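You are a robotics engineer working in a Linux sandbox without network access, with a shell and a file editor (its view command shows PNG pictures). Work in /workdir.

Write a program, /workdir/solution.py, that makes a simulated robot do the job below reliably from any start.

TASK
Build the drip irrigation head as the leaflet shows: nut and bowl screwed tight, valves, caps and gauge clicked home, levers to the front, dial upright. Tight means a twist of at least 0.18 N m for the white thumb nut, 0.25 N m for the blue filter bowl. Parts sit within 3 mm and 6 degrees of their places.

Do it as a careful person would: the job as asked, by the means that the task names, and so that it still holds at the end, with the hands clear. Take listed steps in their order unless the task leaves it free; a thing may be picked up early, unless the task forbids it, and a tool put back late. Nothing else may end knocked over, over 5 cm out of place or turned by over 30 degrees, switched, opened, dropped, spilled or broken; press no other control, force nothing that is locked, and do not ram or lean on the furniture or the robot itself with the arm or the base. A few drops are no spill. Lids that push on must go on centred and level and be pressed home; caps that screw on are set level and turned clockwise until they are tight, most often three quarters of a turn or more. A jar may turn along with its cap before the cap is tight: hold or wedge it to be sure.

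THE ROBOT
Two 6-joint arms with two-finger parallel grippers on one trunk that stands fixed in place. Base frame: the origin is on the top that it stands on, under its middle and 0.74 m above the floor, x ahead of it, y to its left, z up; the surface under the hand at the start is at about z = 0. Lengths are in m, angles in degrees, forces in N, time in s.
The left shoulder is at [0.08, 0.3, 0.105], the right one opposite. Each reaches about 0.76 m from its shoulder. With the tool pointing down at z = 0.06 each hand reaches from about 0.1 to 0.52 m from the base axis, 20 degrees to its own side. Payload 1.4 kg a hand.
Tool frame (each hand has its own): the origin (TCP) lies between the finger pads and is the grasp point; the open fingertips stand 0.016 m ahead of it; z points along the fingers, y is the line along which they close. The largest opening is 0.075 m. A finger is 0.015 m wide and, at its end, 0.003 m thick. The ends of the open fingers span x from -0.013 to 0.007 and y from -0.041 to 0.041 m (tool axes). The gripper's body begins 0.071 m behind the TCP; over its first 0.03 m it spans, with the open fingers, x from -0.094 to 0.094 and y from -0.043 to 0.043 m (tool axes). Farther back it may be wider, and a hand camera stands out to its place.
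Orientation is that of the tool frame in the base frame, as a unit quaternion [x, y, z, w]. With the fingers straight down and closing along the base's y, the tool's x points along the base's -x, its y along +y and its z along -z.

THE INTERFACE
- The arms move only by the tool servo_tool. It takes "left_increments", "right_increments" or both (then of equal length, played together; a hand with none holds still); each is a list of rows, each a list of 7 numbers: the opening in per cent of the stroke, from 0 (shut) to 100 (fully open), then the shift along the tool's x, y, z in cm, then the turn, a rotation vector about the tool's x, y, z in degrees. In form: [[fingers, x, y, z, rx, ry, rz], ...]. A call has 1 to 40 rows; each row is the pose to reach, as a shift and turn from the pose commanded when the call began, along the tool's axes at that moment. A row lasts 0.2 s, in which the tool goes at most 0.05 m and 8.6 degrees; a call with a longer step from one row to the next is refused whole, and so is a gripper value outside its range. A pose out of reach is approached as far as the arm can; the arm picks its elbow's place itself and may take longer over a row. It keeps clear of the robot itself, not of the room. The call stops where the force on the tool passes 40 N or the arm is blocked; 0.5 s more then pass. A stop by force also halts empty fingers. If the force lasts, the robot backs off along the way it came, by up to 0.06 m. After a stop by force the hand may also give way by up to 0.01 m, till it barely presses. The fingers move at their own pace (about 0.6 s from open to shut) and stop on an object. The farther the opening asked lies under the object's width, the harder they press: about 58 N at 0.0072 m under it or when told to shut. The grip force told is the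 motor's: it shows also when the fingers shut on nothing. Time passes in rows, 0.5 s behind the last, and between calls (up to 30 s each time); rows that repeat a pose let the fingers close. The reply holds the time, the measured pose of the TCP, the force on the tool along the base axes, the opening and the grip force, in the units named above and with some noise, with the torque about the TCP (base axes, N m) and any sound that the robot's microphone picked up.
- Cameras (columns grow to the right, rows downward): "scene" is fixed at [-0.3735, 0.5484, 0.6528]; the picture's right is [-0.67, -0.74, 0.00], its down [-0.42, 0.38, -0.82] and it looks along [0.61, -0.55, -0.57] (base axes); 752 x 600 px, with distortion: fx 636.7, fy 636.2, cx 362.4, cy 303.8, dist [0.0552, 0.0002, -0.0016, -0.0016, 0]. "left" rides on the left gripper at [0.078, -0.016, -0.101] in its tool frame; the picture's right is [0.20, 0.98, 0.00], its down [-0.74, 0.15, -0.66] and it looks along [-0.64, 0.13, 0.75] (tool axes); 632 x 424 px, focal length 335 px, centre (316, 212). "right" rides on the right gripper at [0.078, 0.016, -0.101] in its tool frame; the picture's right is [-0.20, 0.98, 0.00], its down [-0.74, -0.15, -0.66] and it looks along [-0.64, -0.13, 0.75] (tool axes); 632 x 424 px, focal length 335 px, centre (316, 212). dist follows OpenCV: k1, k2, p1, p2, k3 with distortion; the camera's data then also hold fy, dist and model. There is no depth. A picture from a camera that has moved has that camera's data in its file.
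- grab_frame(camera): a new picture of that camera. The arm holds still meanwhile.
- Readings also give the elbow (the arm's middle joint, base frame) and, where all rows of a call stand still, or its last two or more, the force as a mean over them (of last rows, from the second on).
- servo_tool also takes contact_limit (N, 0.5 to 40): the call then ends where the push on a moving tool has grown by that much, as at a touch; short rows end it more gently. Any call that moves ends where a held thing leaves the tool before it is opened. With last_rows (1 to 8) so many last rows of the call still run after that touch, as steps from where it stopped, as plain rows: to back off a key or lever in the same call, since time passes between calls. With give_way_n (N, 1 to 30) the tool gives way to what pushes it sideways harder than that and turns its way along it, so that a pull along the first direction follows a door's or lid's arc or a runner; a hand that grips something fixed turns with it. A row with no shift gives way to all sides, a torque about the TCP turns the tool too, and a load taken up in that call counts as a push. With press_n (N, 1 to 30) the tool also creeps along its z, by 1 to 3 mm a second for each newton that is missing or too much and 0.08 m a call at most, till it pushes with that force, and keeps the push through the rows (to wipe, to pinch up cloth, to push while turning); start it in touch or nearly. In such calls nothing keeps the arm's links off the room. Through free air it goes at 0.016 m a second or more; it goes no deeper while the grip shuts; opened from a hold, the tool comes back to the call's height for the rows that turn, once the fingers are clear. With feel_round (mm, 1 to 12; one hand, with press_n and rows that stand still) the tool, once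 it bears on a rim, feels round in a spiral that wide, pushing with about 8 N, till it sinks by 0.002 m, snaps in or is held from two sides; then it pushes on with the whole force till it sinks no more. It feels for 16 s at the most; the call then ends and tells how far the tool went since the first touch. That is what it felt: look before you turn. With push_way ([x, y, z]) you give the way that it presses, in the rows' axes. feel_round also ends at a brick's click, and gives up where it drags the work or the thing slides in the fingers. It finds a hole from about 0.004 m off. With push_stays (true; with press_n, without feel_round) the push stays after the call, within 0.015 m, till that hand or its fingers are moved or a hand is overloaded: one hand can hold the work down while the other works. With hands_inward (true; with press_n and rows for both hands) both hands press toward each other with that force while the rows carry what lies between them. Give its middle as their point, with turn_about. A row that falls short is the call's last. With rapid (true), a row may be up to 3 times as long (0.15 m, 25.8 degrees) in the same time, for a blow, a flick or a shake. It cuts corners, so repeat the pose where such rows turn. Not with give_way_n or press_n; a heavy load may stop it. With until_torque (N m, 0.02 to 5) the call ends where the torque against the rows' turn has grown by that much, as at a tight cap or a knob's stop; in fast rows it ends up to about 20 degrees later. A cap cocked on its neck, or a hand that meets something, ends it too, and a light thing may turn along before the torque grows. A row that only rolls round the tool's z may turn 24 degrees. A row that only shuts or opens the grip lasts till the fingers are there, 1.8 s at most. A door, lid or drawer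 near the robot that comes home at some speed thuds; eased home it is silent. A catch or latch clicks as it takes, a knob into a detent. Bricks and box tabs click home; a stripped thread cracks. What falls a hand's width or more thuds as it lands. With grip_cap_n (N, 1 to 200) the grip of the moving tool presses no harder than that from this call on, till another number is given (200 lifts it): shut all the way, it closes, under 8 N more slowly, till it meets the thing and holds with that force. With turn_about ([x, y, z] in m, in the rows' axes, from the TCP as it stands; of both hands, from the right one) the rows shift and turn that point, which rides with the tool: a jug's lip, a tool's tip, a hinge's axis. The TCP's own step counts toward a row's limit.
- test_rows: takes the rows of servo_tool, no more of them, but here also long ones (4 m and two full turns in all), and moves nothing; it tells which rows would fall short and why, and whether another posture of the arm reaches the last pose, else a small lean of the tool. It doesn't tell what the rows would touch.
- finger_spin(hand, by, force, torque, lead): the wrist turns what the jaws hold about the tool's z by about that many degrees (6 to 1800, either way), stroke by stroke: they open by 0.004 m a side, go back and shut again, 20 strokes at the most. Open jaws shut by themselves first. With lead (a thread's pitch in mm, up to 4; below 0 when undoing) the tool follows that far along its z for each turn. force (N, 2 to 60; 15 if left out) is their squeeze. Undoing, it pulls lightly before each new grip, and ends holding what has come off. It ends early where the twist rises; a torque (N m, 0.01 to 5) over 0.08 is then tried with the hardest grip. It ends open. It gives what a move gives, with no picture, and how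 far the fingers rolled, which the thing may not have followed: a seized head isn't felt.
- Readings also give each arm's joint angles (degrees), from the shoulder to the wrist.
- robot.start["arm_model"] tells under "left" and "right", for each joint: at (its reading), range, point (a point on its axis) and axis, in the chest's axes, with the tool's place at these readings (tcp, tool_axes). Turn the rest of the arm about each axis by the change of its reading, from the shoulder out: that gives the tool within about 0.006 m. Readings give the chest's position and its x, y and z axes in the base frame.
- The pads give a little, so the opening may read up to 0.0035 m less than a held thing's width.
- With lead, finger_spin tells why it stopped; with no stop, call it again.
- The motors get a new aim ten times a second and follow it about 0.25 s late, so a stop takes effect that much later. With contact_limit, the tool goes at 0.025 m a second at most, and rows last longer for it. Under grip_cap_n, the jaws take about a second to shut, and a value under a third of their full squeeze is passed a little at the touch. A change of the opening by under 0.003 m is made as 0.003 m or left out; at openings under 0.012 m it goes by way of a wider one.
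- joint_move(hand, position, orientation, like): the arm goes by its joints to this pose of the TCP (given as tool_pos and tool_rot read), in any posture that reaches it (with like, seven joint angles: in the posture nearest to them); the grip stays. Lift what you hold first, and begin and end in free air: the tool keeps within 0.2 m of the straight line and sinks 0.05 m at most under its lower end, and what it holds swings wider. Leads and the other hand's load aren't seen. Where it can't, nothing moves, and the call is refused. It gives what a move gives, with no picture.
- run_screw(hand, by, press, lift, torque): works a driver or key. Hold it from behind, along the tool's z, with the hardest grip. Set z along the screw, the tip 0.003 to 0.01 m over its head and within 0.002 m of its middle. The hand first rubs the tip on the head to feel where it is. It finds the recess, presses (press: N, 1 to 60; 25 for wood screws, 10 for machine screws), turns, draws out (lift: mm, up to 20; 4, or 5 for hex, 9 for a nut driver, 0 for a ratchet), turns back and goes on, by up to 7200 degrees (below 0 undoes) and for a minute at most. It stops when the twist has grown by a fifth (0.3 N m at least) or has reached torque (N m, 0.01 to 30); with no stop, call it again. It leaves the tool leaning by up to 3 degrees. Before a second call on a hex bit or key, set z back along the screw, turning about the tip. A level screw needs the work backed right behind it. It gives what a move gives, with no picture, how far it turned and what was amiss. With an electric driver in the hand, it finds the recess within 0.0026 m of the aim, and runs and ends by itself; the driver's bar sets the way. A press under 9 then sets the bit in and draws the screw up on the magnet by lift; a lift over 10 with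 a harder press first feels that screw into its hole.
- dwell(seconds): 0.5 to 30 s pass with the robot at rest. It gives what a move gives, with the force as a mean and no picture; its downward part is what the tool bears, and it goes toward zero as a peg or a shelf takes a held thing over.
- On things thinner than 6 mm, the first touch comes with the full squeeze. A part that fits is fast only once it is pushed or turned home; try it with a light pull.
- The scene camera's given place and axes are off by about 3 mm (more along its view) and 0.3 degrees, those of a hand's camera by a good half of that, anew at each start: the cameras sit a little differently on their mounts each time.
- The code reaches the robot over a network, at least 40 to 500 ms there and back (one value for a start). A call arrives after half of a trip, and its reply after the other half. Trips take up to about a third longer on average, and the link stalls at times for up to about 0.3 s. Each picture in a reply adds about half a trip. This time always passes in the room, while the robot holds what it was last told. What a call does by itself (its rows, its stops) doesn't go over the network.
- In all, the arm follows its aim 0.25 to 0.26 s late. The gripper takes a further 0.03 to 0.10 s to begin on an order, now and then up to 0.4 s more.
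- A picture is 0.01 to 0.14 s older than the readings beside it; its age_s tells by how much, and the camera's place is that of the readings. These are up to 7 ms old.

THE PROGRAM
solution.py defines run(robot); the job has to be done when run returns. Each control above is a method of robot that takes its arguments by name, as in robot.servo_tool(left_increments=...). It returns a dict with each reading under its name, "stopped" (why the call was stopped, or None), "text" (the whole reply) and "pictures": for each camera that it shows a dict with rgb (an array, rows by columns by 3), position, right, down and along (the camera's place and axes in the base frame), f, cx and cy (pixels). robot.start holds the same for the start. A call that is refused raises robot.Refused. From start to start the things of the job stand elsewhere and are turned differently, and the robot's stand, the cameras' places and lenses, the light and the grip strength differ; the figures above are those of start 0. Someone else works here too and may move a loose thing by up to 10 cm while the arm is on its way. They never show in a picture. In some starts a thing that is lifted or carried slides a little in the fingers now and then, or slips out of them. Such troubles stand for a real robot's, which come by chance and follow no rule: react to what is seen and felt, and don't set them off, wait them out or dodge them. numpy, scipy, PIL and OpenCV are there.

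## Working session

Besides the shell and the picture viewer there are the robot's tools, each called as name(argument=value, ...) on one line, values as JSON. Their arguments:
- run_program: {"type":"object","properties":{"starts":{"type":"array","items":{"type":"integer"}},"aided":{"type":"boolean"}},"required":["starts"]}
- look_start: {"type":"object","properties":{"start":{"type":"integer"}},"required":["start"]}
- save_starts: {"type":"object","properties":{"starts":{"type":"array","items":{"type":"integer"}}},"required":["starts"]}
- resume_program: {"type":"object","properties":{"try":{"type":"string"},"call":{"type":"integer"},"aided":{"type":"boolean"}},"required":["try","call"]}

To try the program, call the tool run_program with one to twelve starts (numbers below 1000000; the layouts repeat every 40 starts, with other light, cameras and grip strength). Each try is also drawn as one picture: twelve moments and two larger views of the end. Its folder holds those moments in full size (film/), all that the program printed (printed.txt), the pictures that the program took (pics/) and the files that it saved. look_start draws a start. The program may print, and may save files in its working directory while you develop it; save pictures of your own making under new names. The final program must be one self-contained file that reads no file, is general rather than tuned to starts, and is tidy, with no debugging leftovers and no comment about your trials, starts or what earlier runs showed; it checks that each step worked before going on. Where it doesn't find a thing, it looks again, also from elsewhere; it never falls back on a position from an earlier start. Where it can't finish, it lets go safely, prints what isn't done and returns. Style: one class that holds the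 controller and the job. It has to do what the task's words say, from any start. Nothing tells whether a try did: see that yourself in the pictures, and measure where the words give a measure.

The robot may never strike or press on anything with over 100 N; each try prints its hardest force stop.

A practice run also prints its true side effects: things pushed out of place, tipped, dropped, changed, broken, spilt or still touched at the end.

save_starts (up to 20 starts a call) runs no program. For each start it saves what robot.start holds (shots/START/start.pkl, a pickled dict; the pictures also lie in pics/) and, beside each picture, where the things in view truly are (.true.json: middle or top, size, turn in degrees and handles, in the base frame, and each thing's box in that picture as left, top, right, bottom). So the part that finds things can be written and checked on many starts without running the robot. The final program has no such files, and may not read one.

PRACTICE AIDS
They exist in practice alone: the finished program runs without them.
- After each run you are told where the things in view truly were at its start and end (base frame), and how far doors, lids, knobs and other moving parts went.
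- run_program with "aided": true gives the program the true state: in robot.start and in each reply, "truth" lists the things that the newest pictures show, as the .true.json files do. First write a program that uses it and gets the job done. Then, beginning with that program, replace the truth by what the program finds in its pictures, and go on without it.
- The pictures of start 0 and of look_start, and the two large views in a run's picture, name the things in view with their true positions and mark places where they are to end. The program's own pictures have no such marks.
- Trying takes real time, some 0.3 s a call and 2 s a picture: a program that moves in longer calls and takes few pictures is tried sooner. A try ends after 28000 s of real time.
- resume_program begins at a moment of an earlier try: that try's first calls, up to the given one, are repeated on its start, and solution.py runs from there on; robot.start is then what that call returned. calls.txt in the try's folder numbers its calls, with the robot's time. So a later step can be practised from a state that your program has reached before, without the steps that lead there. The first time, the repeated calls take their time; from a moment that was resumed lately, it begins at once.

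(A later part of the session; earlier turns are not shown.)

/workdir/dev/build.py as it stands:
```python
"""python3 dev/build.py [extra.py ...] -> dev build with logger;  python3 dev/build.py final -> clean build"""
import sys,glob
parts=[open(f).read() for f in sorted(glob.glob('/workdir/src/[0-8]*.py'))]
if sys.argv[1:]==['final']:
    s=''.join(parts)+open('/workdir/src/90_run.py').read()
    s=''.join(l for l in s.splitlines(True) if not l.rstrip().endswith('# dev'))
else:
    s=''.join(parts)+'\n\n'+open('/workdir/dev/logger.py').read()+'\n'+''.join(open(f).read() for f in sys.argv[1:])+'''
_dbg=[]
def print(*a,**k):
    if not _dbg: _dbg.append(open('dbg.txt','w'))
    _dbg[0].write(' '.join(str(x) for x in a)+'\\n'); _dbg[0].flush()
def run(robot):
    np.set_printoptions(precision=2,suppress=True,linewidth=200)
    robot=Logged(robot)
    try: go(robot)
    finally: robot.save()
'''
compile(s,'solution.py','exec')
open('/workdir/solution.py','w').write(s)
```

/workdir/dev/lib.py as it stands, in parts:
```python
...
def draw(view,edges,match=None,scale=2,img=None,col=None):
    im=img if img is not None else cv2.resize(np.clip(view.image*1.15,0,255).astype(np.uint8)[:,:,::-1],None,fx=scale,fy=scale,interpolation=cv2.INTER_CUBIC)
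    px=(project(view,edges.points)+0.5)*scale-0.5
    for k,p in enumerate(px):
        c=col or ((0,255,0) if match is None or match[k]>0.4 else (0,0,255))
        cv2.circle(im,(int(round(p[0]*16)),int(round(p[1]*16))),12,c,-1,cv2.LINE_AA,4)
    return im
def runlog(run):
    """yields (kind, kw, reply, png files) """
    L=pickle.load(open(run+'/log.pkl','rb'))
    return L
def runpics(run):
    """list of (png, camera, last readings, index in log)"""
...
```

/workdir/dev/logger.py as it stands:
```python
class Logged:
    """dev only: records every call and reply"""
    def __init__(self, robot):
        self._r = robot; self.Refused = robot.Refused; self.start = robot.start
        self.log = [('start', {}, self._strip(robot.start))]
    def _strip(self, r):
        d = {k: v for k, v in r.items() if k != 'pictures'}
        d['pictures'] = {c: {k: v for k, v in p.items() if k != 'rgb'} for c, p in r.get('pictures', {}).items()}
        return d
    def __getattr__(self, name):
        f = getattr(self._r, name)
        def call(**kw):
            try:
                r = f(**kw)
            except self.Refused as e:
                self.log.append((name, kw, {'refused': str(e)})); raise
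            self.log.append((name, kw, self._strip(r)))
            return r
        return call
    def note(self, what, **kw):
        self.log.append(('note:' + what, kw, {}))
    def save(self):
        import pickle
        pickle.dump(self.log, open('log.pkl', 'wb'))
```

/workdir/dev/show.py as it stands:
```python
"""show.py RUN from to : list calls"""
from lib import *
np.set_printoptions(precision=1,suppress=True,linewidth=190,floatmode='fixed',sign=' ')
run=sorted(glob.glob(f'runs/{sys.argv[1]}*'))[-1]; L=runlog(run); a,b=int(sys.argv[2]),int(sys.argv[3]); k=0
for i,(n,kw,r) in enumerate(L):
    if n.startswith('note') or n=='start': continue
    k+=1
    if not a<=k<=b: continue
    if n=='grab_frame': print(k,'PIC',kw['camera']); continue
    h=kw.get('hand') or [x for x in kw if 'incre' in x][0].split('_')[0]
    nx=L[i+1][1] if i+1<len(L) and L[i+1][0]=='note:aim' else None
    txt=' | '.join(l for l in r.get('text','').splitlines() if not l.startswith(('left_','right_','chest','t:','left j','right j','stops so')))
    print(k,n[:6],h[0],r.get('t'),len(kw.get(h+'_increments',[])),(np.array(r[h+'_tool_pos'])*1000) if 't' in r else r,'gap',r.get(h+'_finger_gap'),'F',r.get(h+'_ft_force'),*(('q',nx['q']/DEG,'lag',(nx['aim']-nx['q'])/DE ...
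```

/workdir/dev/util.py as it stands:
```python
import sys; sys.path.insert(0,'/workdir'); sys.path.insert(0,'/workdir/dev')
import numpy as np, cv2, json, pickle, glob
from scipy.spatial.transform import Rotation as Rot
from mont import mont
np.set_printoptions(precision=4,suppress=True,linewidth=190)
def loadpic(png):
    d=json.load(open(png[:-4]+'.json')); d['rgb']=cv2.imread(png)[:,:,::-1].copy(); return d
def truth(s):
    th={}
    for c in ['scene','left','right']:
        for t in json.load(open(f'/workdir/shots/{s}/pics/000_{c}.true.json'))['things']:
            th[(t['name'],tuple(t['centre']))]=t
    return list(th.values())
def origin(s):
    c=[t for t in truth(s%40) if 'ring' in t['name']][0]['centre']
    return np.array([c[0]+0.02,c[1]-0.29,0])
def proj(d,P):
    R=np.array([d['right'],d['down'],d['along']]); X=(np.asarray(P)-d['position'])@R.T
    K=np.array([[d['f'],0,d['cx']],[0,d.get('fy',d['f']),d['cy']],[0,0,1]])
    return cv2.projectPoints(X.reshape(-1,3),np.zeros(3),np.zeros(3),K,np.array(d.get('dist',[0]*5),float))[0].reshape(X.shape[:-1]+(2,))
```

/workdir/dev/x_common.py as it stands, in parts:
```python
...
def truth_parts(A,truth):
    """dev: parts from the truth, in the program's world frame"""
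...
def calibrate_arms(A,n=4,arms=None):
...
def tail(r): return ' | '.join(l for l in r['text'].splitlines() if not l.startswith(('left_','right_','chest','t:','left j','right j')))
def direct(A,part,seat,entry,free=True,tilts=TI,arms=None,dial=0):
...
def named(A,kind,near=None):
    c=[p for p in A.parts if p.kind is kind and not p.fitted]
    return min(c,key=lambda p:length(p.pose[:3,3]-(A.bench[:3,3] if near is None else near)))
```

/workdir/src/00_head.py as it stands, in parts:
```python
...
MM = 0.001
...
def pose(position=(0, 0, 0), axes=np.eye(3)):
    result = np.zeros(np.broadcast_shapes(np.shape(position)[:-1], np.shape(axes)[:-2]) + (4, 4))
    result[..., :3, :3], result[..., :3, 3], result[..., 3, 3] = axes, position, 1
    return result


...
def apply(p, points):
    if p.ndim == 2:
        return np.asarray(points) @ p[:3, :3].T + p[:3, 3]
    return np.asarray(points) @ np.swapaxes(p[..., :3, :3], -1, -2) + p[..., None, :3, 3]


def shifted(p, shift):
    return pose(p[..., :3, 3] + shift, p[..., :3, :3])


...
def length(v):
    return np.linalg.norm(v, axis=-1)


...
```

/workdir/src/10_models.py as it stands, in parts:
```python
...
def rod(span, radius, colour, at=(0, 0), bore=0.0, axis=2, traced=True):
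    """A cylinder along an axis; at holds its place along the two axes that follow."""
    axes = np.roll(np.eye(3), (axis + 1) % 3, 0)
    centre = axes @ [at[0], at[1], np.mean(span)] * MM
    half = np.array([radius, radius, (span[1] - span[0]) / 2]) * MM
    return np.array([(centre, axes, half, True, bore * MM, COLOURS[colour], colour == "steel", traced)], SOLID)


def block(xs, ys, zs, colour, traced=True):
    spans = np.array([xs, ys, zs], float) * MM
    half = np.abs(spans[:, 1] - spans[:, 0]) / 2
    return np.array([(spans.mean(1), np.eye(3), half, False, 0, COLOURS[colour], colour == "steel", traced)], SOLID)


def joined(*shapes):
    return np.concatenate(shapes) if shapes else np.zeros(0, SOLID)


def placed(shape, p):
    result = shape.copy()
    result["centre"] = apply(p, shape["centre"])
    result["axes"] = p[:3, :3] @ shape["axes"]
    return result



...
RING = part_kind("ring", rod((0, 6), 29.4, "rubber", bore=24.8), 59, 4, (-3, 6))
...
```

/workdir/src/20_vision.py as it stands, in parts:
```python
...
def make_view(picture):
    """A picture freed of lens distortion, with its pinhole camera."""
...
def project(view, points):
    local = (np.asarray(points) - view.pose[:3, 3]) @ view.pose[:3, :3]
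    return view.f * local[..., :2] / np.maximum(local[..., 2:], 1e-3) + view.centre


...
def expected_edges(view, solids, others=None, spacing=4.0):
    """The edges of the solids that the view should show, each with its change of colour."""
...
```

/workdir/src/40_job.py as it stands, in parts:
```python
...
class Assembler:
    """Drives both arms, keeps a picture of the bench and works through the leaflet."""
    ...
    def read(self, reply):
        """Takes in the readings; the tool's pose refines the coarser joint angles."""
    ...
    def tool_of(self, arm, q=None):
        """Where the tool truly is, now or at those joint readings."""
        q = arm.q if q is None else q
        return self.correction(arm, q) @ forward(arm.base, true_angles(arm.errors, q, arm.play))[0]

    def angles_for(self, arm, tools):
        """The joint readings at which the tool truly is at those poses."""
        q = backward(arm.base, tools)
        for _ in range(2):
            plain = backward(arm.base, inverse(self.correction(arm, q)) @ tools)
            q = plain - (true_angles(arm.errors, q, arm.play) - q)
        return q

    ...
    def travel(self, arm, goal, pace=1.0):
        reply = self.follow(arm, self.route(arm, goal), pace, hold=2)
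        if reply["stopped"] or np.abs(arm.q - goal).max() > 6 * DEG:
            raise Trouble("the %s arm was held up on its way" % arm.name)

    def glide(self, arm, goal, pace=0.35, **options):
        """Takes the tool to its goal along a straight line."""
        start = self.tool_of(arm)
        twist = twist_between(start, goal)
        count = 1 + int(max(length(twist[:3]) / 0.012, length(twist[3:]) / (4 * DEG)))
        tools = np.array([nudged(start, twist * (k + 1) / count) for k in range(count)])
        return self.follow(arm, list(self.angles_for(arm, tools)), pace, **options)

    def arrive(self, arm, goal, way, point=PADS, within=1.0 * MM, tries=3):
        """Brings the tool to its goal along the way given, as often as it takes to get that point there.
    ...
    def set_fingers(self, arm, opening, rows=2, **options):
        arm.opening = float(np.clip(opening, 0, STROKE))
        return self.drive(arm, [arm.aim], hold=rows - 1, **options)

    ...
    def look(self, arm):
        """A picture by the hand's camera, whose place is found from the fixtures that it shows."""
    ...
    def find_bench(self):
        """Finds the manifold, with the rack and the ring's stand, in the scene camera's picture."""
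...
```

View /workdir/v/a.png

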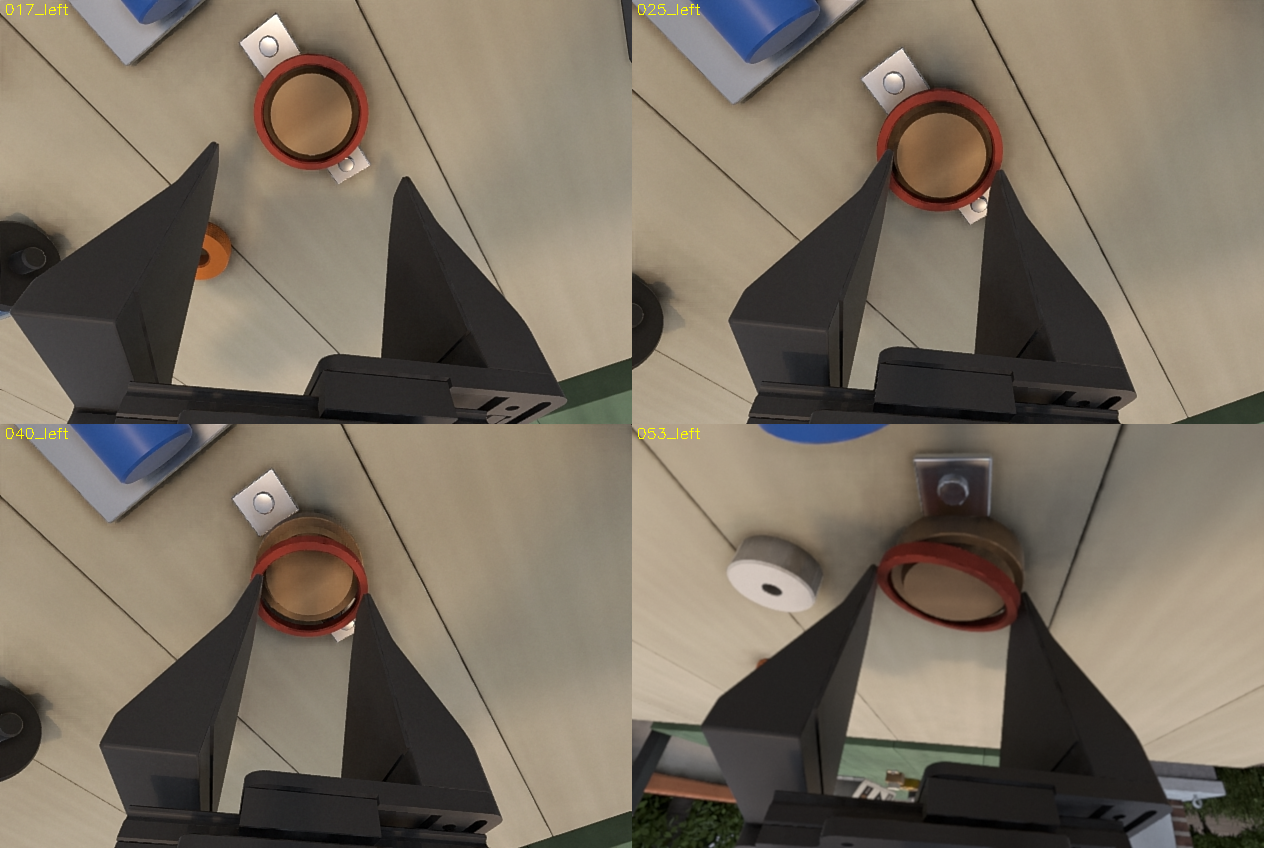

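```bash
cd /workdir && python3 dev/show.py 014_start13 36 44 q; python3 - <<'E'
import sys; sys.path.insert(0,'dev')
from lib import *
L=runlog('runs/014_start13')
for n,kw,r in L:
    if n=='servo_tool' and 'truth' in r:
        t=[x for x in r['truth'] if 'ring' in x['name']]
        print(r['t'],r['left_tool_pos'],r['left_finger_gap'],r['left_grip_force'],t and (t[0]['centre'],t[0]['tilt']))
E
```

```text
36 PIC left
37 servo_ l 60.8 7 [ 195.8  471.6   49.8] gap 0.0706 F [0.2, -0.8, 2.0] q [ 51.1 -20.8 138.8  40.9  -6.1 -21.0] lag [ 0.4  0.7  0.7 -0.9  0.5  0.5]  
38 servo_ l 62.8 7 [ 197.0  469.8   46.6] gap 0.0706 F [1.0, -2.1, 1.8] q [ 50.8 -20.4 139.3  40.4  -5.9 -21.2] lag [ 0.6  0.5  0.5 -0.9  0.7  0.7]  
39 servo_ l 64.1 4 [ 200.4  479.2   31.5] gap 0.0706 F [1.1, -1.5, 2.0] q [ 51.9 -17.7 141.3  34.7  -5.2 -20.0] lag [ 0.6  0.6  0.8 -0.9  0.5  0.6]  
40 servo_ l 70.3 4 [ 201.2  479.5   31.1] gap 0.0588 F [0.4, -1.7, 4.5] q [ 52.0 -17.5 141.3  34.5  -4.9 -20.1] lag [ 0.4  0.4  0.8 -0.7  0.2  0.7] {'grip_cap_n': 40} 
41 servo_ l 72.1 5 [ 200.9  478.8   33.4] gap 0.0588 F [0.8, 3.7, -34.5] q [ 52.5 -17.2 140.4  35.8  -4.2 -20.0] lag [ 0.1 -3.1 -5.7  7.5 -0.3  0.4]  
42 PIC left
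43 servo_ l 75.6 14 [ 219.6  312.4  179.2] gap 0.0 F [-1.1, 0.3, -2.7] q [  3.2 -31.4 114.2  79.2 -10.5 -38.2] lag [-0.2  0.1 -0.7  0.5 -0.6 -0.3]  
44 PIC left
4.7 [0.1974, 0.5009, 0.2213] 0.0749 0.0 ([0.2, 0.47, 0.015], 0)
7.5 [0.1972, 0.501, 0.2211] 0.0749 0.0 ([0.2, 0.47, 0.015], 0)
13.3 [0.3094, 0.2167, 0.2748] 0.0749 0.0 ([0.2, 0.47, 0.015], 0)
19.0 [0.2215, 0.0423, 0.2536] 0.0749 0.0 ([0.2, 0.47, 0.015], 0)
21.0 [0.2418, 0.1293, 0.2064] 0.0749 0.1 ([0.2, 0.47, 0.015], 0)
23.0 [0.1481, 0.0373, 0.2052] 0.0749 0.0 ([0.2, 0.47, 0.015], 0)
26.8 [0.1984, 0.501, 0.2225] 0.0749 0.0 ([0.2, 0.47, 0.015], 0)
28.6 [0.1942, 0.4576, 0.0811] 0.0749 0.0 ([0.2, 0.47, 0.015], 0)
30.8 [0.2001, 0.4714, 0.0487] 0.0749 0.0 ([0.2, 0.47, 0.015], 0)
32.8 [0.1977, 0.4723, 0.0473] 0.0749 0.1 ([0.2, 0.47, 0.015], 0)
34.2 [0.1982, 0.4787, 0.0281] 0.0749 0.1 ([0.2, 0.47, 0.015], 0)
36.8 [0.1982, 0.4785, 0.0271] 0.0583 6.3 ([0.2, 0.47, 0.015], 0)
38.6 [0.1975, 0.4779, 0.0557] 0.0413 0.1 ([0.2, 0.472, 0.015], 0)
39.8 [0.1972, 0.4771, 0.0555] 0.0233 0.0 ([0.2, 0.472, 0.015], 2)
41.3 [0.1973, 0.4771, 0.0555] 0.0708 0.0 ([0.2, 0.472, 0.015], 2)
43.1 [0.1942, 0.4636, 0.0906] 0.0708 0.2 ([0.2, 0.472, 0.015], 2)
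44.7 [0.1957, 0.4593, 0.0828] 0.0708 0.1 ([0.2, 0.472, 0.015], 2)
46.6 [0.1982, 0.475, 0.0466] 0.0708 0.1 ([0.2, 0.472, 0.015], 2)
48.0 [0.1989, 0.4822, 0.0277] 0.0708 0.1 ([0.2, 0.472, 0.015], 2)
50.2 [0.1986, 0.4829, 0.0274] 0.0578 10.8 ([0.2, 0.472, 0.015], 2)
52.3 [0.1978, 0.4822, 0.0585] 0.0365 0.2 ([0.208, 0.477, 0.014], 19)
53.7 [0.1979, 0.482, 0.0583] 0.0156 0.1 ([0.208, 0.477, 0.014], 20)
55.2 [0.198, 0.4821, 0.0583] 0.0706 0.1 ([0.208, 0.477, 0.014], 20)
57.0 [0.1949, 0.4688, 0.0967] 0.0706 0.1 ([0.208, 0.477, 0.014], 20)
58.6 [0.1945, 0.4597, 0.0817] 0.0706 0.1 ([0.208, 0.477, 0.014], 20)
60.8 [0.1958, 0.4716, 0.0498] 0.0706 0.0 ([0.208, 0.477, 0.014], 20)
62.8 [0.197, 0.4698, 0.0466] 0.0706 0.1 ([0.208, 0.477, 0.014], 20)
64.1 [0.2004, 0.4792, 0.0315] 0.0706 0.1 ([0.208, 0.477, 0.014], 20)
70.3 [0.2012, 0.4795, 0.0311] 0.0588 35.2 ([0.204, 0.473, 0.015], 17)
72.1 [0.2009, 0.4788, 0.0334] 0.0588 35.0 ([0.204, 0.473, 0.015], 14)
75.6 [0.2196, 0.3124, 0.1792] 0.0 15.4 ([0.207, 0.473, 0.015], 23)
```

```bash
cd /workdir && cat > dev/t.py <<'E'
from lib import *
ims=[]
for run in ('runs/014_start13','runs/014_start1'):
    P,L=runpics(run)
    for f,cam,last,i in P[-4:]:
        nt=[x for x in L[i:] if x[0]=='note:look'][0][1]
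        v=make_view(loadpic(f)); v.pose=nt['camera']
        sh=placed(joined(rod((0, 9.7), 26.4, "wood", (-20, 290)),rod((9.7, 16.4), 21.2, "wood", (-20, 290)),block((-31.3, -8.7), (242.5, 337.5), (0, 3.1), "steel")),nt['bench'])
        e=expected_edges(v,sh,None,6)
        im=draw(v,e,scale=3)
        c=(project(v,apply(nt['bench'],[-0.02,0.29,0.01]))*3).astype(int)
        im=cv2.copyMakeBorder(im,300,300,300,300,0)[c[1]+60:c[1]+540,c[0]+60:c[0]+540]
        ims.append(im)
cv2.imwrite('v/a.png',np.vstack([np.hstack(ims[:3]),np.hstack(ims[4:7])]))
E
python3 dev/t.py
```

```text
(no output)
```

View /workdir/v/a.png

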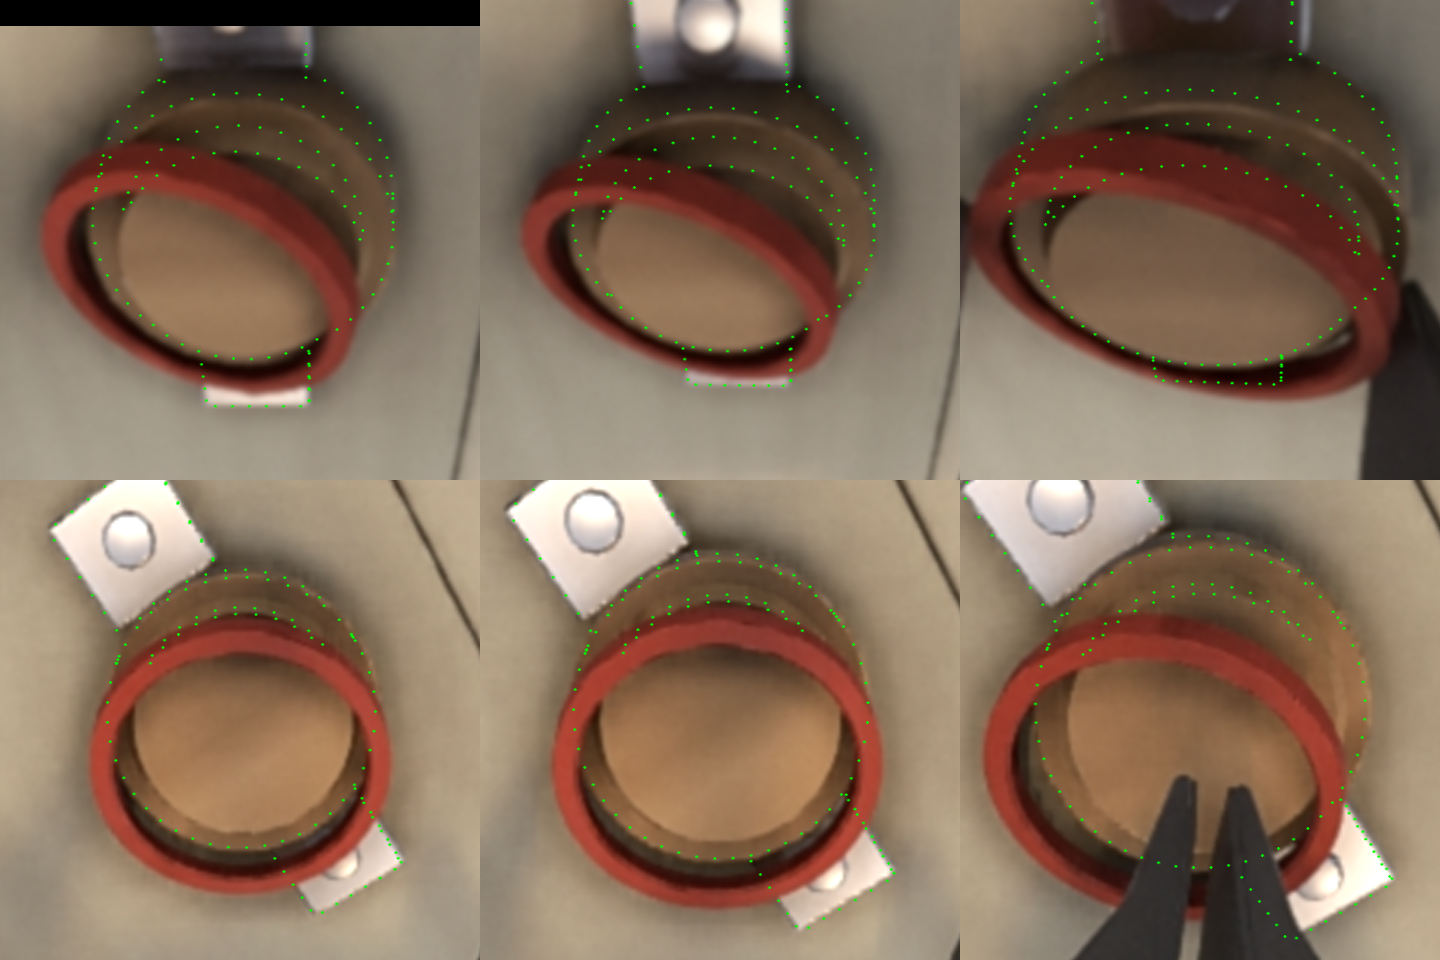

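```bash
cd /workdir && cat > dev/e9.py <<'E'
def ring(r): return [(t['centre'],t['tilt']) for t in r.get('truth',[]) if 'ring' in t['name']]
def go(robot):
    A=Assembler(robot); A.find_bench(); truth_parts(A,robot.start['truth'])
    arms=A.arms[:1]; calibrate_arms(A,arms=arms); arm=arms[0]
    part=named(A,RING); home=part.pose
    for force,tip in ((15,0.004),(15,0.013)):
        arm,G,seat=direct(A,part,shifted(home,0.01*Z),0.01,tilts=np.array([0.]),arms=arms)
        T=part.pose@G; T[2,3]=tip+0.0133; arm.opening=0.075
        A.travel(arm,A.angles_for(arm,shifted(T,0.05*Z))); A.look(arm); A.arrive(arm,shifted(T,0.02*Z),-Z,tries=2); A.look(arm); A.glide(arm,T,hold=2); A.look(arm)
        show=lambda w,r: print(w,'tip',(apply(A.tool_of(arm),[0,0,0.0133])-apply(home,[0,0,-0.012]))/MM,'gap',arm.gap,r['left_grip_force'],arm.force,ring(r),tail(r))
        r=A.set_fingers(arm,0,rows=4,grip_cap_n=force); show('shut',r); A.look(arm)
        for k in range(1,9):
            r=A.glide(arm,shifted(T,0.002*k*Z),hold=1,touching=True); show(k,r)
            if r['stopped']: break
        A.look(arm)
        if arm.gap>0.05: A.glide(arm,T,hold=2)
        A.set_fingers(arm,0.075,rows=3); A.glide(arm,shifted(T,0.05*Z))
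E
python3 dev/build.py dev/x_common.py dev/e9.py
```

```text
(no output)
```

run_program(starts=[1], aided=true)

```text
start 1: the program ran to its end; ended at 84 s after 50 calls; force stops 0; side effects: none; picture: runs/015_start1/film.png
truly, at the start (base frame, m): red sealing ring middle [0.25, 0.32, 0.015], turned -90.0 degrees; orange filter pack middle [0.385, 0.188, 0.007], turned -25.0 degrees; orange filter pack middle [0.502, 0.094, 0.007], turned -14.0 degrees; orange filter pack middle [0.095, 0.136, 0.007], turned -50.0 degrees; orange filter pack middle [0.366, 0.356, 0.007], turned 76.0 degrees; white thumb nut middle [0.253, 0.481, 0.008], turned 150.0 degrees; blue filter bowl middle [0.489, 0.284, 0.029], turned 168.0 degrees; small white cap middle [0.345, 0.03, 0.009], turned -98.0 degrees; pressure gauge middle [0.4, -0.015, 0.03], turned -90.0 degrees; red valve middle [0.392, -0.225, 0.042], turned -90.0 degrees; black outlet head middle [0.192, -0.127, 0.016], turned -78.0 degrees; blue valve middle [0.392, -0.095, 0.042], turned -90.0 degrees; black outlet head middle [0.265, -0.359, 0.013], turned -90.0 degrees; yellow valve middle [0.392, -0.29, 0.042], turned -90.0 degrees; black outlet head middle [0.241, -0.245, 0.016], turned -96.0 degrees; green valve middle [0.392, -0.16, 0.042], turned -90.0 degrees
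truly, at the end (base frame, m): red sealing ring middle [0.233, 0.333, 0.013], turned -101.0 degrees; orange filter pack middle [0.502, 0.094, 0.007], turned -14.0 degrees; orange filter pack middle [0.095, 0.136, 0.007], turned -50.0 degrees; orange filter pack middle [0.366, 0.356, 0.007], turned 76.0 degrees; white thumb nut middle [0.253, 0.481, 0.008], turned 150.0 degrees; blue filter bowl middle [0.489, 0.284, 0.029], turned 168.0 degrees; small white cap middle [0.345, 0.03, 0.009], turned -98.0 degrees; pressure gauge middle [0.4, -0.015, 0.03], turned -90.0 degrees; red valve middle [0.392, -0.225, 0.042], turned -90.0 degrees; black outlet head middle [0.192, -0.127, 0.016], turned -78.0 degrees; blue valve middle [0.392, -0.095, 0.042], turned -90.0 degrees; black outlet head middle [0.265, -0.359, 0.013], turned -90.0 degrees; yellow valve middle [0.392, -0.29, 0.042], turned -90.0 degrees; black outlet head middle [0.241, -0.245, 0.016], turned -96.0 degrees; green valve middle [0.392, -0.16, 0.042], turned -90.0 degrees; black outlet head middle [0.192, -0.267, 0.013], turned -178.0 degrees
```

```bash
cd /workdir && cat runs/015_start1/dbg.txt | grep -v look | cut -c1-250
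```

```text
left errors [-0.02 -0.52  0.6   2.45 -0.45 -4.72] [16.74  0.73 -3.77] [ 0.63 -0.36 -0.01] [-1.43  1.09  0.39]
PLAN ring cost 0.3 left az 45.0 tilt 0.0
shut tip [ 1.14 -0.98  3.92] gap 0.058 16.7 [1.7 0.8 2.3] [([0.251, 0.319, 0.015], 2)] 
1 tip [-1.01 -1.08  5.69] gap 0.058 16.4 [-0.7  0.5 -2.4] [([0.25, 0.318, 0.016], 3)] 
2 tip [-0.8  -0.73  8.24] gap 0.0555 7.7 [ 0.8  0.2 -2.5] [([0.249, 0.319, 0.016], 2)] 
3 tip [-0.13 -0.52  9.99] gap 0.0577 20.2 [ 0.3 -1.1 -2.2] [([0.25, 0.319, 0.016], 1)] 
4 tip [-1.09 -0.72 11.04] gap 0.058 20.9 [ 0.5 -0.1 -2.3] [([0.249, 0.319, 0.016], 1)] 
5 tip [-0.92 -0.71 12.34] gap 0.0577 21.4 [-0.3 -0.1 -2.7] [([0.249, 0.319, 0.016], 1)] 
6 tip [-1.26 -0.77 15.4 ] gap 0.0567 17.9 [-1.4 -0.3 -2.8] [([0.249, 0.319, 0.016], 1)] 
7 tip [-1.95 -0.94 17.68] gap 0.058 20.4 [ 0.3 -0.2 -2.8] [([0.248, 0.319, 0.017], 1)] 
8 tip [ 1.6  -4.08 21.27] gap 0.0264 0.1 [ 0.2 -0.1 -0.4] [([0.241, 0.326, 0.014], 22)] stopped in row 3 (left hand): the held thing left the tool; the commanded pose is now the measured one
PLAN ring cost 0.3 left az 45.0 tilt 0.0
shut tip [-1.95 -0.45 13.05] gap 0.0443 14.5 [-0.2  0.2  3.4] [([0.237, 0.33, 0.013], 21)] 
1 tip [-1.97 -0.47 14.03] gap 0.0443 14.5 [-0.5  0.5 -3.6] [([0.237, 0.33, 0.013], 21)] 
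2 tip [-2.27 -0.63 14.2 ] gap 0.0443 14.8 [-1.1  0.7 -5.4] [([0.237, 0.33, 0.013], 21)] 
3 tip [-2.47 -0.92 14.41] gap 0.0443 14.7 [-1.3  0.1 -6.6] [([0.237, 0.33, 0.013], 21)] 
4 tip [-2.4  -0.75 14.8 ] gap 0.0443 14.4 [-1.7 -1.  -8.8] [([0.237, 0.33, 0.013], 21)] 
5 tip [-2.34 -0.51 14.94] gap 0.044 14.6 [-1.7 -1.9 -9. ] [([0.237, 0.33, 0.013], 21)] 
6 tip [-1.97 -0.58 15.62] gap 0.0437 12.7 [ 0.1 -1.3 -8.9] [([0.237, 0.33, 0.013], 21)] 
7 tip [ 0.1   1.18 22.67] gap 0.0267 0.0 [0.9 1.  0.8] [([0.237, 0.33, 0.013], 21)] stopped in row 1 (left hand): the held thing left the tool; the commanded pose is now the measured one
```

```bash
cd /workdir && ls runs/015_start1/pics/*.png runs/015_start1/film | tr '\n' ' '; python3 - <<'E'
import cv2,glob,numpy as np
f=sorted(glob.glob('runs/015_start1/pics/0*_left.png'))[7:10]
print(f)
cv2.imwrite('v/a.png',np.hstack([cv2.resize(cv2.imread(x)[60:340,170:460],None,fx=2,fy=2,interpolation=cv2.INTER_CUBIC) for x in f]))
E
```

```text
runs/015_start1/pics/000_left.png runs/015_start1/pics/000_right.png runs/015_start1/pics/000_scene.png runs/015_start1/pics/005_left.png runs/015_start1/pics/008_left.png runs/015_start1/pics/010_left.png runs/015_start1/pics/013_left.png runs/015_start1/pics/017_left.png runs/015_start1/pics/021_left.png runs/015_start1/pics/023_left.png runs/015_start1/pics/026_left.png runs/015_start1/pics/037_left.png runs/015_start1/pics/042_left.png runs/015_start1/pics/046_left.png runs/015_start1/pics/048_left.png runs/015_start1/pics/051_left.png runs/015_start1/pics/060_left.png  runs/015_start1/film: 00_0s.png 01_7s.png 02_20s.png 03_25s.png 04_30s.png 05_38s.png 06_49s.png 07_56s.png 08_62s.png 09_70s.png 10_82s.png 11_84s.png ['runs/015_start1/pics/023_left.png', 'runs/015_start1/pics/026_left.png', 'runs/015_start1/pics/037_left.png']
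```

View /workdir/v/a.png

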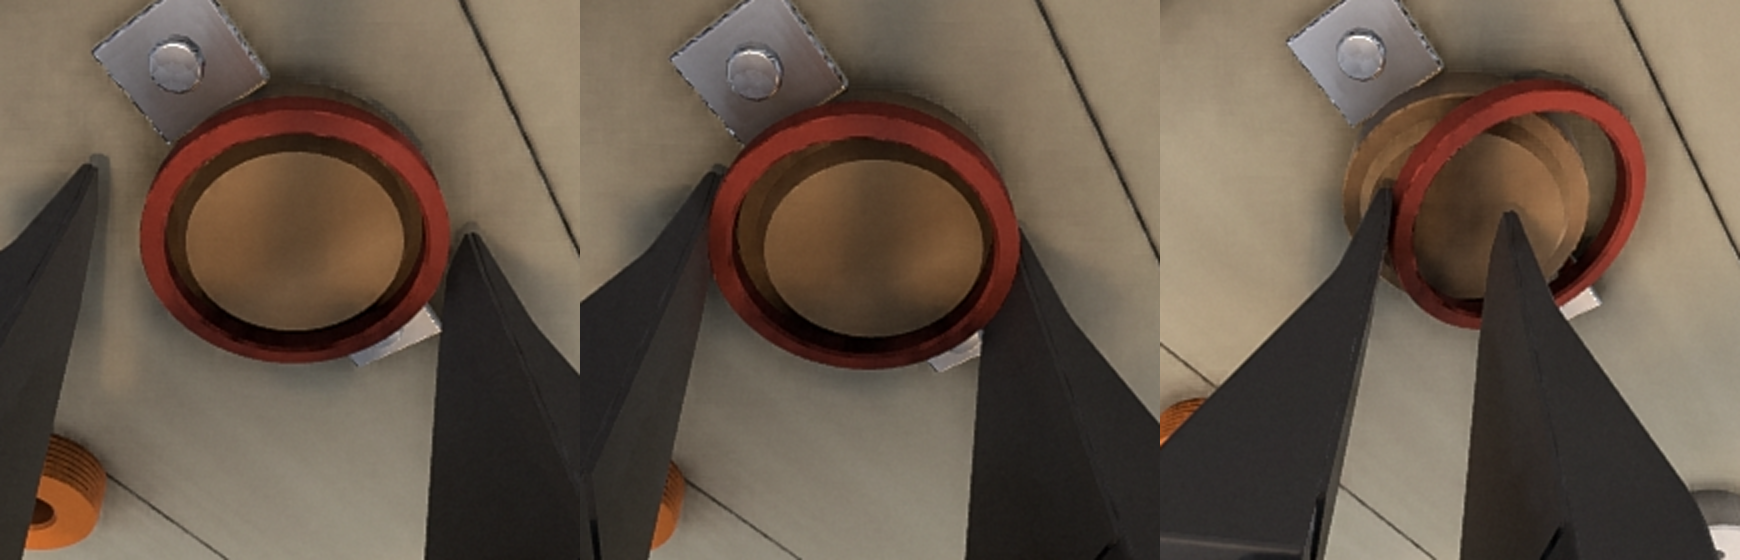

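```bash
cd /workdir && python3 - <<'E'
import pickle
T={}
for s in range(40):
    st=pickle.load(open(f'shots/{s}/start.pkl','rb'))
    T[tuple(round(x,2) for x in st['pictures']['scene']['position'])]=s
print(len(T))
open('dev/x_starts.py','w').write('STARTS=%r\ndef start_no(robot):\n    p=np.array(robot.start["pictures"]["scene"]["position"]); return STARTS[min(STARTS,key=lambda k:length(p-k))]\n'%T)
E
cat > dev/e9.py <<'E'
def ring(r): return [(t['centre'],t['tilt']) for t in r.get('truth',[]) if 'ring' in t['name']]
def go(robot):
    A=Assembler(robot); A.find_bench(); truth_parts(A,robot.start['truth'])
    arms=A.arms[:1]; calibrate_arms(A,arms=arms); arm=arms[0]
    part=named(A,RING); home=part.pose
    opening,force,tip={0:(0,200,0.003),2:(0.056,200,0.003),3:(0,5,0.003),5:(0,200,0.0135)}[start_no(robot)]
    arm,G,seat=direct(A,part,shifted(home,0.01*Z),0.01,tilts=np.array([0.]),arms=arms)
    T=part.pose@G; T[2,3]=tip+0.0133; arm.opening=0.075
    A.travel(arm,A.angles_for(arm,shifted(T,0.05*Z))); A.look(arm); A.arrive(arm,shifted(T,0.02*Z),-Z,tries=2); A.look(arm); A.arrive(arm,T,-Z,tries=3); A.look(arm)
    show=lambda w,r: print(w,'tip',(apply(A.tool_of(arm),[0,0,0.0133])-apply(home,[0,0,-0.012]))/MM,'gap',arm.gap,r['left_grip_force'],arm.force,ring(r),tail(r))
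    r=A.set_fingers(arm,opening,rows=4,grip_cap_n=force); show('shut',r); A.look(arm)
    for k in range(4): show('dwell',A.read(robot.dwell(seconds=0.5)))
    for k in (2,4,6,9,12,16,25):
        r=A.glide(arm,shifted(T,0.001*k*Z),hold=1,touching=True); show(k,r)
        if r['stopped']: break
    A.look(arm)
    for k in range(3): show('dwell',A.read(robot.dwell(seconds=2)))
E
python3 dev/build.py dev/x_starts.py dev/x_common.py dev/e9.py
```

```text
40
```

run_program(starts=[0,2,3,5], aided=true)

```text
start 0: the program ran to its end; ended at 67 s after 37 calls; force stops 0; side effects: none; picture: runs/016_start0/film.png
truly, at the start (base frame, m): red sealing ring middle [0.25, 0.32, 0.015], turned -90.0 degrees; orange filter pack middle [0.14, 0.098, 0.007], turned -112.0 degrees; orange filter pack middle [0.636, 0.175, 0.007], turned -106.0 degrees; orange filter pack middle [0.492, 0.23, 0.007], turned -60.0 degrees; white thumb nut middle [0.207, 0.432, 0.008], turned -69.0 degrees; blue filter bowl middle [0.459, 0.331, 0.029], turned -3.0 degrees; small white cap middle [0.422, 0.072, 0.009], turned 136.0 degrees; pressure gauge middle [0.4, -0.015, 0.03], turned -90.0 degrees; red valve middle [0.392, -0.225, 0.042], turned -90.0 degrees; black outlet head middle [0.16, -0.259, 0.016], turned -105.0 degrees; blue valve middle [0.392, -0.095, 0.042], turned -90.0 degrees; black outlet head middle [0.162, -0.18, 0.016], turned -120.0 degrees; yellow valve middle [0.392, -0.29, 0.042], turned -90.0 degrees; black outlet head middle [0.212, -0.243, 0.016], turned -97.0 degrees; green valve middle [0.392, -0.16, 0.042], turned -90.0 degrees; black outlet head middle [0.272, -0.29, 0.016], turned -127.0 degrees
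truly, at the end (base frame, m): red sealing ring middle [0.257, 0.326, 0.014], turned -91.0 degrees; orange filter pack middle [0.14, 0.098, 0.007], turned -112.0 degrees; orange filter pack middle [0.636, 0.175, 0.007], turned -106.0 degrees; orange filter pack middle [0.492, 0.23, 0.007], turned -60.0 degrees; white thumb nut middle [0.207, 0.432, 0.008], turned -69.0 degrees; blue filter bowl middle [0.459, 0.331, 0.029], turned -3.0 degrees; pressure gauge middle [0.4, -0.015, 0.03], turned -90.0 degrees; red valve middle [0.392, -0.225, 0.042], turned -90.0 degrees; black outlet head middle [0.16, -0.259, 0.016], turned -105.0 degrees; blue valve middle [0.392, -0.095, 0.042], turned -90.0 degrees; black outlet head middle [0.162, -0.18, 0.016], turned -120.0 degrees; yellow valve middle [0.392, -0.29, 0.042], turned -90.0 degrees; black outlet head middle [0.212, -0.243, 0.016], turned -97.0 degrees; green valve middle [0.392, -0.16, 0.042], turned -90.0 degrees; black outlet head middle [0.272, -0.29, 0.016], turned -127.0 degrees; drip manifold middle [0.27, 0.03, 0.07], turned -90.0 degrees

start 2: the program ran to its end; ended at 51 s after 30 calls; force stops 0; side effects: drip seal is still touched; picture: runs/016_start2/film.png
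truly, at the start (base frame, m): red sealing ring middle [0.25, 0.22, 0.015], turned -90.0 degrees; orange filter pack middle [0.574, 0.279, 0.007], turned 112.0 degrees; orange filter pack middle [0.371, 0.162, 0.007], turned 107.0 degrees; orange filter pack middle [0.409, 0.278, 0.007], turned 165.0 degrees; orange filter pack middle [0.045, 0.158, 0.007], turned 131.0 degrees; white thumb nut middle [0.33, 0.261, 0.008], turned -165.0 degrees; blue filter bowl middle [0.48, 0.16, 0.029], turned 74.0 degrees; pressure gauge middle [0.368, -0.078, 0.017], turned 46.0 degrees; red valve middle [0.392, -0.325, 0.042], turned -90.0 degrees; black outlet head middle [0.193, -0.357, 0.016], turned -97.0 degrees; blue valve middle [0.392, -0.195, 0.042], turned -90.0 degrees; black outlet head middle [0.15, -0.436, 0.013], turned 52.0 degrees; yellow valve middle [0.392, -0.39, 0.042], turned -90.0 degrees; black outlet head middle [0.163, -0.239, 0.013], turned 25.0 degrees; green valve middle [0.392, -0.26, 0.042], turned -90.0 degrees; black outlet head middle [0.329, -0.452, 0.016], turned -82.0 degrees
truly, at the end (base frame, m): red sealing ring middle [0.248, 0.222, 0.015], turned -90.0 degrees; orange filter pack middle [0.574, 0.279, 0.007], turned 112.0 degrees; orange filter pack middle [0.371, 0.162, 0.007], turned 107.0 degrees; orange filter pack middle [0.409, 0.278, 0.007], turned 165.0 degrees; orange filter pack middle [0.045, 0.158, 0.007], turned 131.0 degrees; white thumb nut middle [0.33, 0.261, 0.008], turned -165.0 degrees; blue filter bowl middle [0.48, 0.16, 0.029], turned 74.0 degrees; pressure gauge middle [0.368, -0.078, 0.017], turned 46.0 degrees; red valve middle [0.392, -0.325, 0.042], turned -90.0 degrees; black outlet head middle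 [0.193, -0.357, 0.016], turned -97.0 degrees; blue valve middle [0.392, -0.195, 0.042], turned -90.0 degrees; black outlet head middle [0.15, -0.436, 0.013], turned 52.0 degrees; yellow valve middle [0.392, -0.39, 0.042], turned -90.0 degrees; black outlet head middle [0.163, -0.239, 0.013], turned 25.0 degrees; green valve middle [0.392, -0.26, 0.042], turned -90.0 degrees; black outlet head middle [0.329, -0.452, 0.016], turned -82.0 degrees

start 3: the program ran to its end; ended at 59 s after 34 calls; force stops 0; side effects: none; picture: runs/016_start3/film.png
truly, at the start (base frame, m): red sealing ring middle [0.25, 0.22, 0.015], turned -90.0 degrees; orange filter pack middle [0.47, -0.167, 0.007], turned 12.0 degrees; orange filter pack middle [0.382, 0.425, 0.007], turned 11.0 degrees; orange filter pack middle [0.407, 0.116, 0.007], turned -127.0 degrees; orange filter pack middle [0.322, 0.313, 0.007], turned 82.0 degrees; white thumb nut middle [0.273, 0.414, 0.008], turned 36.0 degrees; blue filter bowl middle [0.444, 0.249, 0.029], turned 91.0 degrees; small white cap middle [0.453, 0.005, 0.009], turned -41.0 degrees; pressure gauge middle [0.4, -0.115, 0.03], turned -90.0 degrees; red valve middle [0.392, -0.325, 0.042], turned -90.0 degrees; black outlet head middle [0.24, -0.359, 0.016], turned -81.0 degrees; blue valve middle [0.392, -0.195, 0.042], turned -90.0 degrees; black outlet head middle [0.166, -0.398, 0.016], turned -112.0 degrees; yellow valve middle [0.392, -0.39, 0.042], turned -90.0 degrees; black outlet head middle [0.291, -0.327, 0.016], turned -87.0 degrees; green valve middle [0.392, -0.26, 0.042], turned -90.0 degrees
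truly, at the end (base frame, m): red sealing ring middle [0.252, 0.22, 0.015], turned -88.0 degrees; orange filter pack middle [0.47, -0.167, 0.007], turned 12.0 degrees; orange filter pack middle [0.407, 0.116, 0.007], turned -127.0 degrees; orange filter pack middle [0.322, 0.313, 0.007], turned 82.0 degrees; blue filter bowl middle [0.444, 0.249, 0.029], turned 91.0 degrees; red valve middle [0.392, -0.325, 0.042], turned -90.0 degrees; black outlet head middle [0.24, -0.359, 0.016], turned -81.0 degrees; black outlet head middle [0.166, -0.398, 0.016], turned -112.0 degrees; yellow valve middle [0.392, -0.39, 0.042], turned -90.0 degrees; black outlet head middle [0.302, -0.389, 0.016], turned -109.0 degrees; drip manifold middle [0.27, -0.07, 0.07], turned -90.0 degrees

start 5: the program ran to its end; ended at 53 s after 29 calls; force stops 0; side effects: drip seal is still touched; picture: runs/016_start5/film.png
truly, at the start (base frame, m): red sealing ring middle [0.25, 0.27, 0.015], turned -90.0 degrees; orange filter pack middle [0.611, 0.083, 0.007], turned -34.0 degrees; orange filter pack middle [0.117, 0.055, 0.007], turned 167.0 degrees; orange filter pack middle [0.392, 0.099, 0.007], turned 151.0 degrees; orange filter pack middle [0.472, 0.388, 0.007], turned 21.0 degrees; white thumb nut middle [0.248, 0.448, 0.008], turned 145.0 degrees; blue filter bowl middle [0.407, 0.269, 0.029], turned 95.0 degrees; small white cap middle [0.357, 0.03, 0.009], turned -64.0 degrees; pressure gauge middle [0.4, -0.065, 0.03], turned -90.0 degrees; red valve middle [0.392, -0.275, 0.042], turned -90.0 degrees; blue valve middle [0.392, -0.145, 0.042], turned -90.0 degrees; black outlet head middle [0.245, -0.288, 0.013], turned -23.0 degrees; yellow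 valve middle [0.392, -0.34, 0.042], turned -90.0 degrees; black outlet head middle [0.299, -0.306, 0.016], turned -90.0 degrees; green valve middle [0.392, -0.21, 0.042], turned -90.0 degrees; black outlet head middle [0.342, -0.399, 0.013], turned -107.0 degrees
truly, at the end (base frame, m): red sealing ring middle [0.251, 0.271, 0.019], turned -88.0 degrees; orange filter pack middle [0.117, 0.055, 0.007], turned 167.0 degrees; orange filter pack middle [0.392, 0.099, 0.007], turned 151.0 degrees; orange filter pack middle [0.472, 0.388, 0.007], turned 21.0 degrees; white thumb nut middle [0.248, 0.448, 0.008], turned 145.0 degrees; blue filter bowl middle [0.407, 0.269, 0.029], turned 95.0 degrees; small white cap middle [0.357, 0.03, 0.009], turned -64.0 degrees; pressure gauge middle [0.4, -0.065, 0.03], turned -90.0 degrees; red valve middle [0.392, -0.275, 0.042], turned -90.0 degrees; blue valve middle [0.392, -0.145, 0.042], turned -90.0 degrees; black outlet head middle [0.245, -0.288, 0.013], turned -23.0 degrees; yellow valve middle [0.392, -0.34, 0.042], turned -90.0 degrees; black outlet head middle [0.299, -0.306, 0.016], turned -90.0 degrees; green valve middle [0.392, -0.21, 0.042], turned -90.0 degrees; black outlet head middle [0.342, -0.399, 0.013], turned -107.0 degrees; drip manifold middle [0.27, -0.02, 0.07], turned -90.0 degrees
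```

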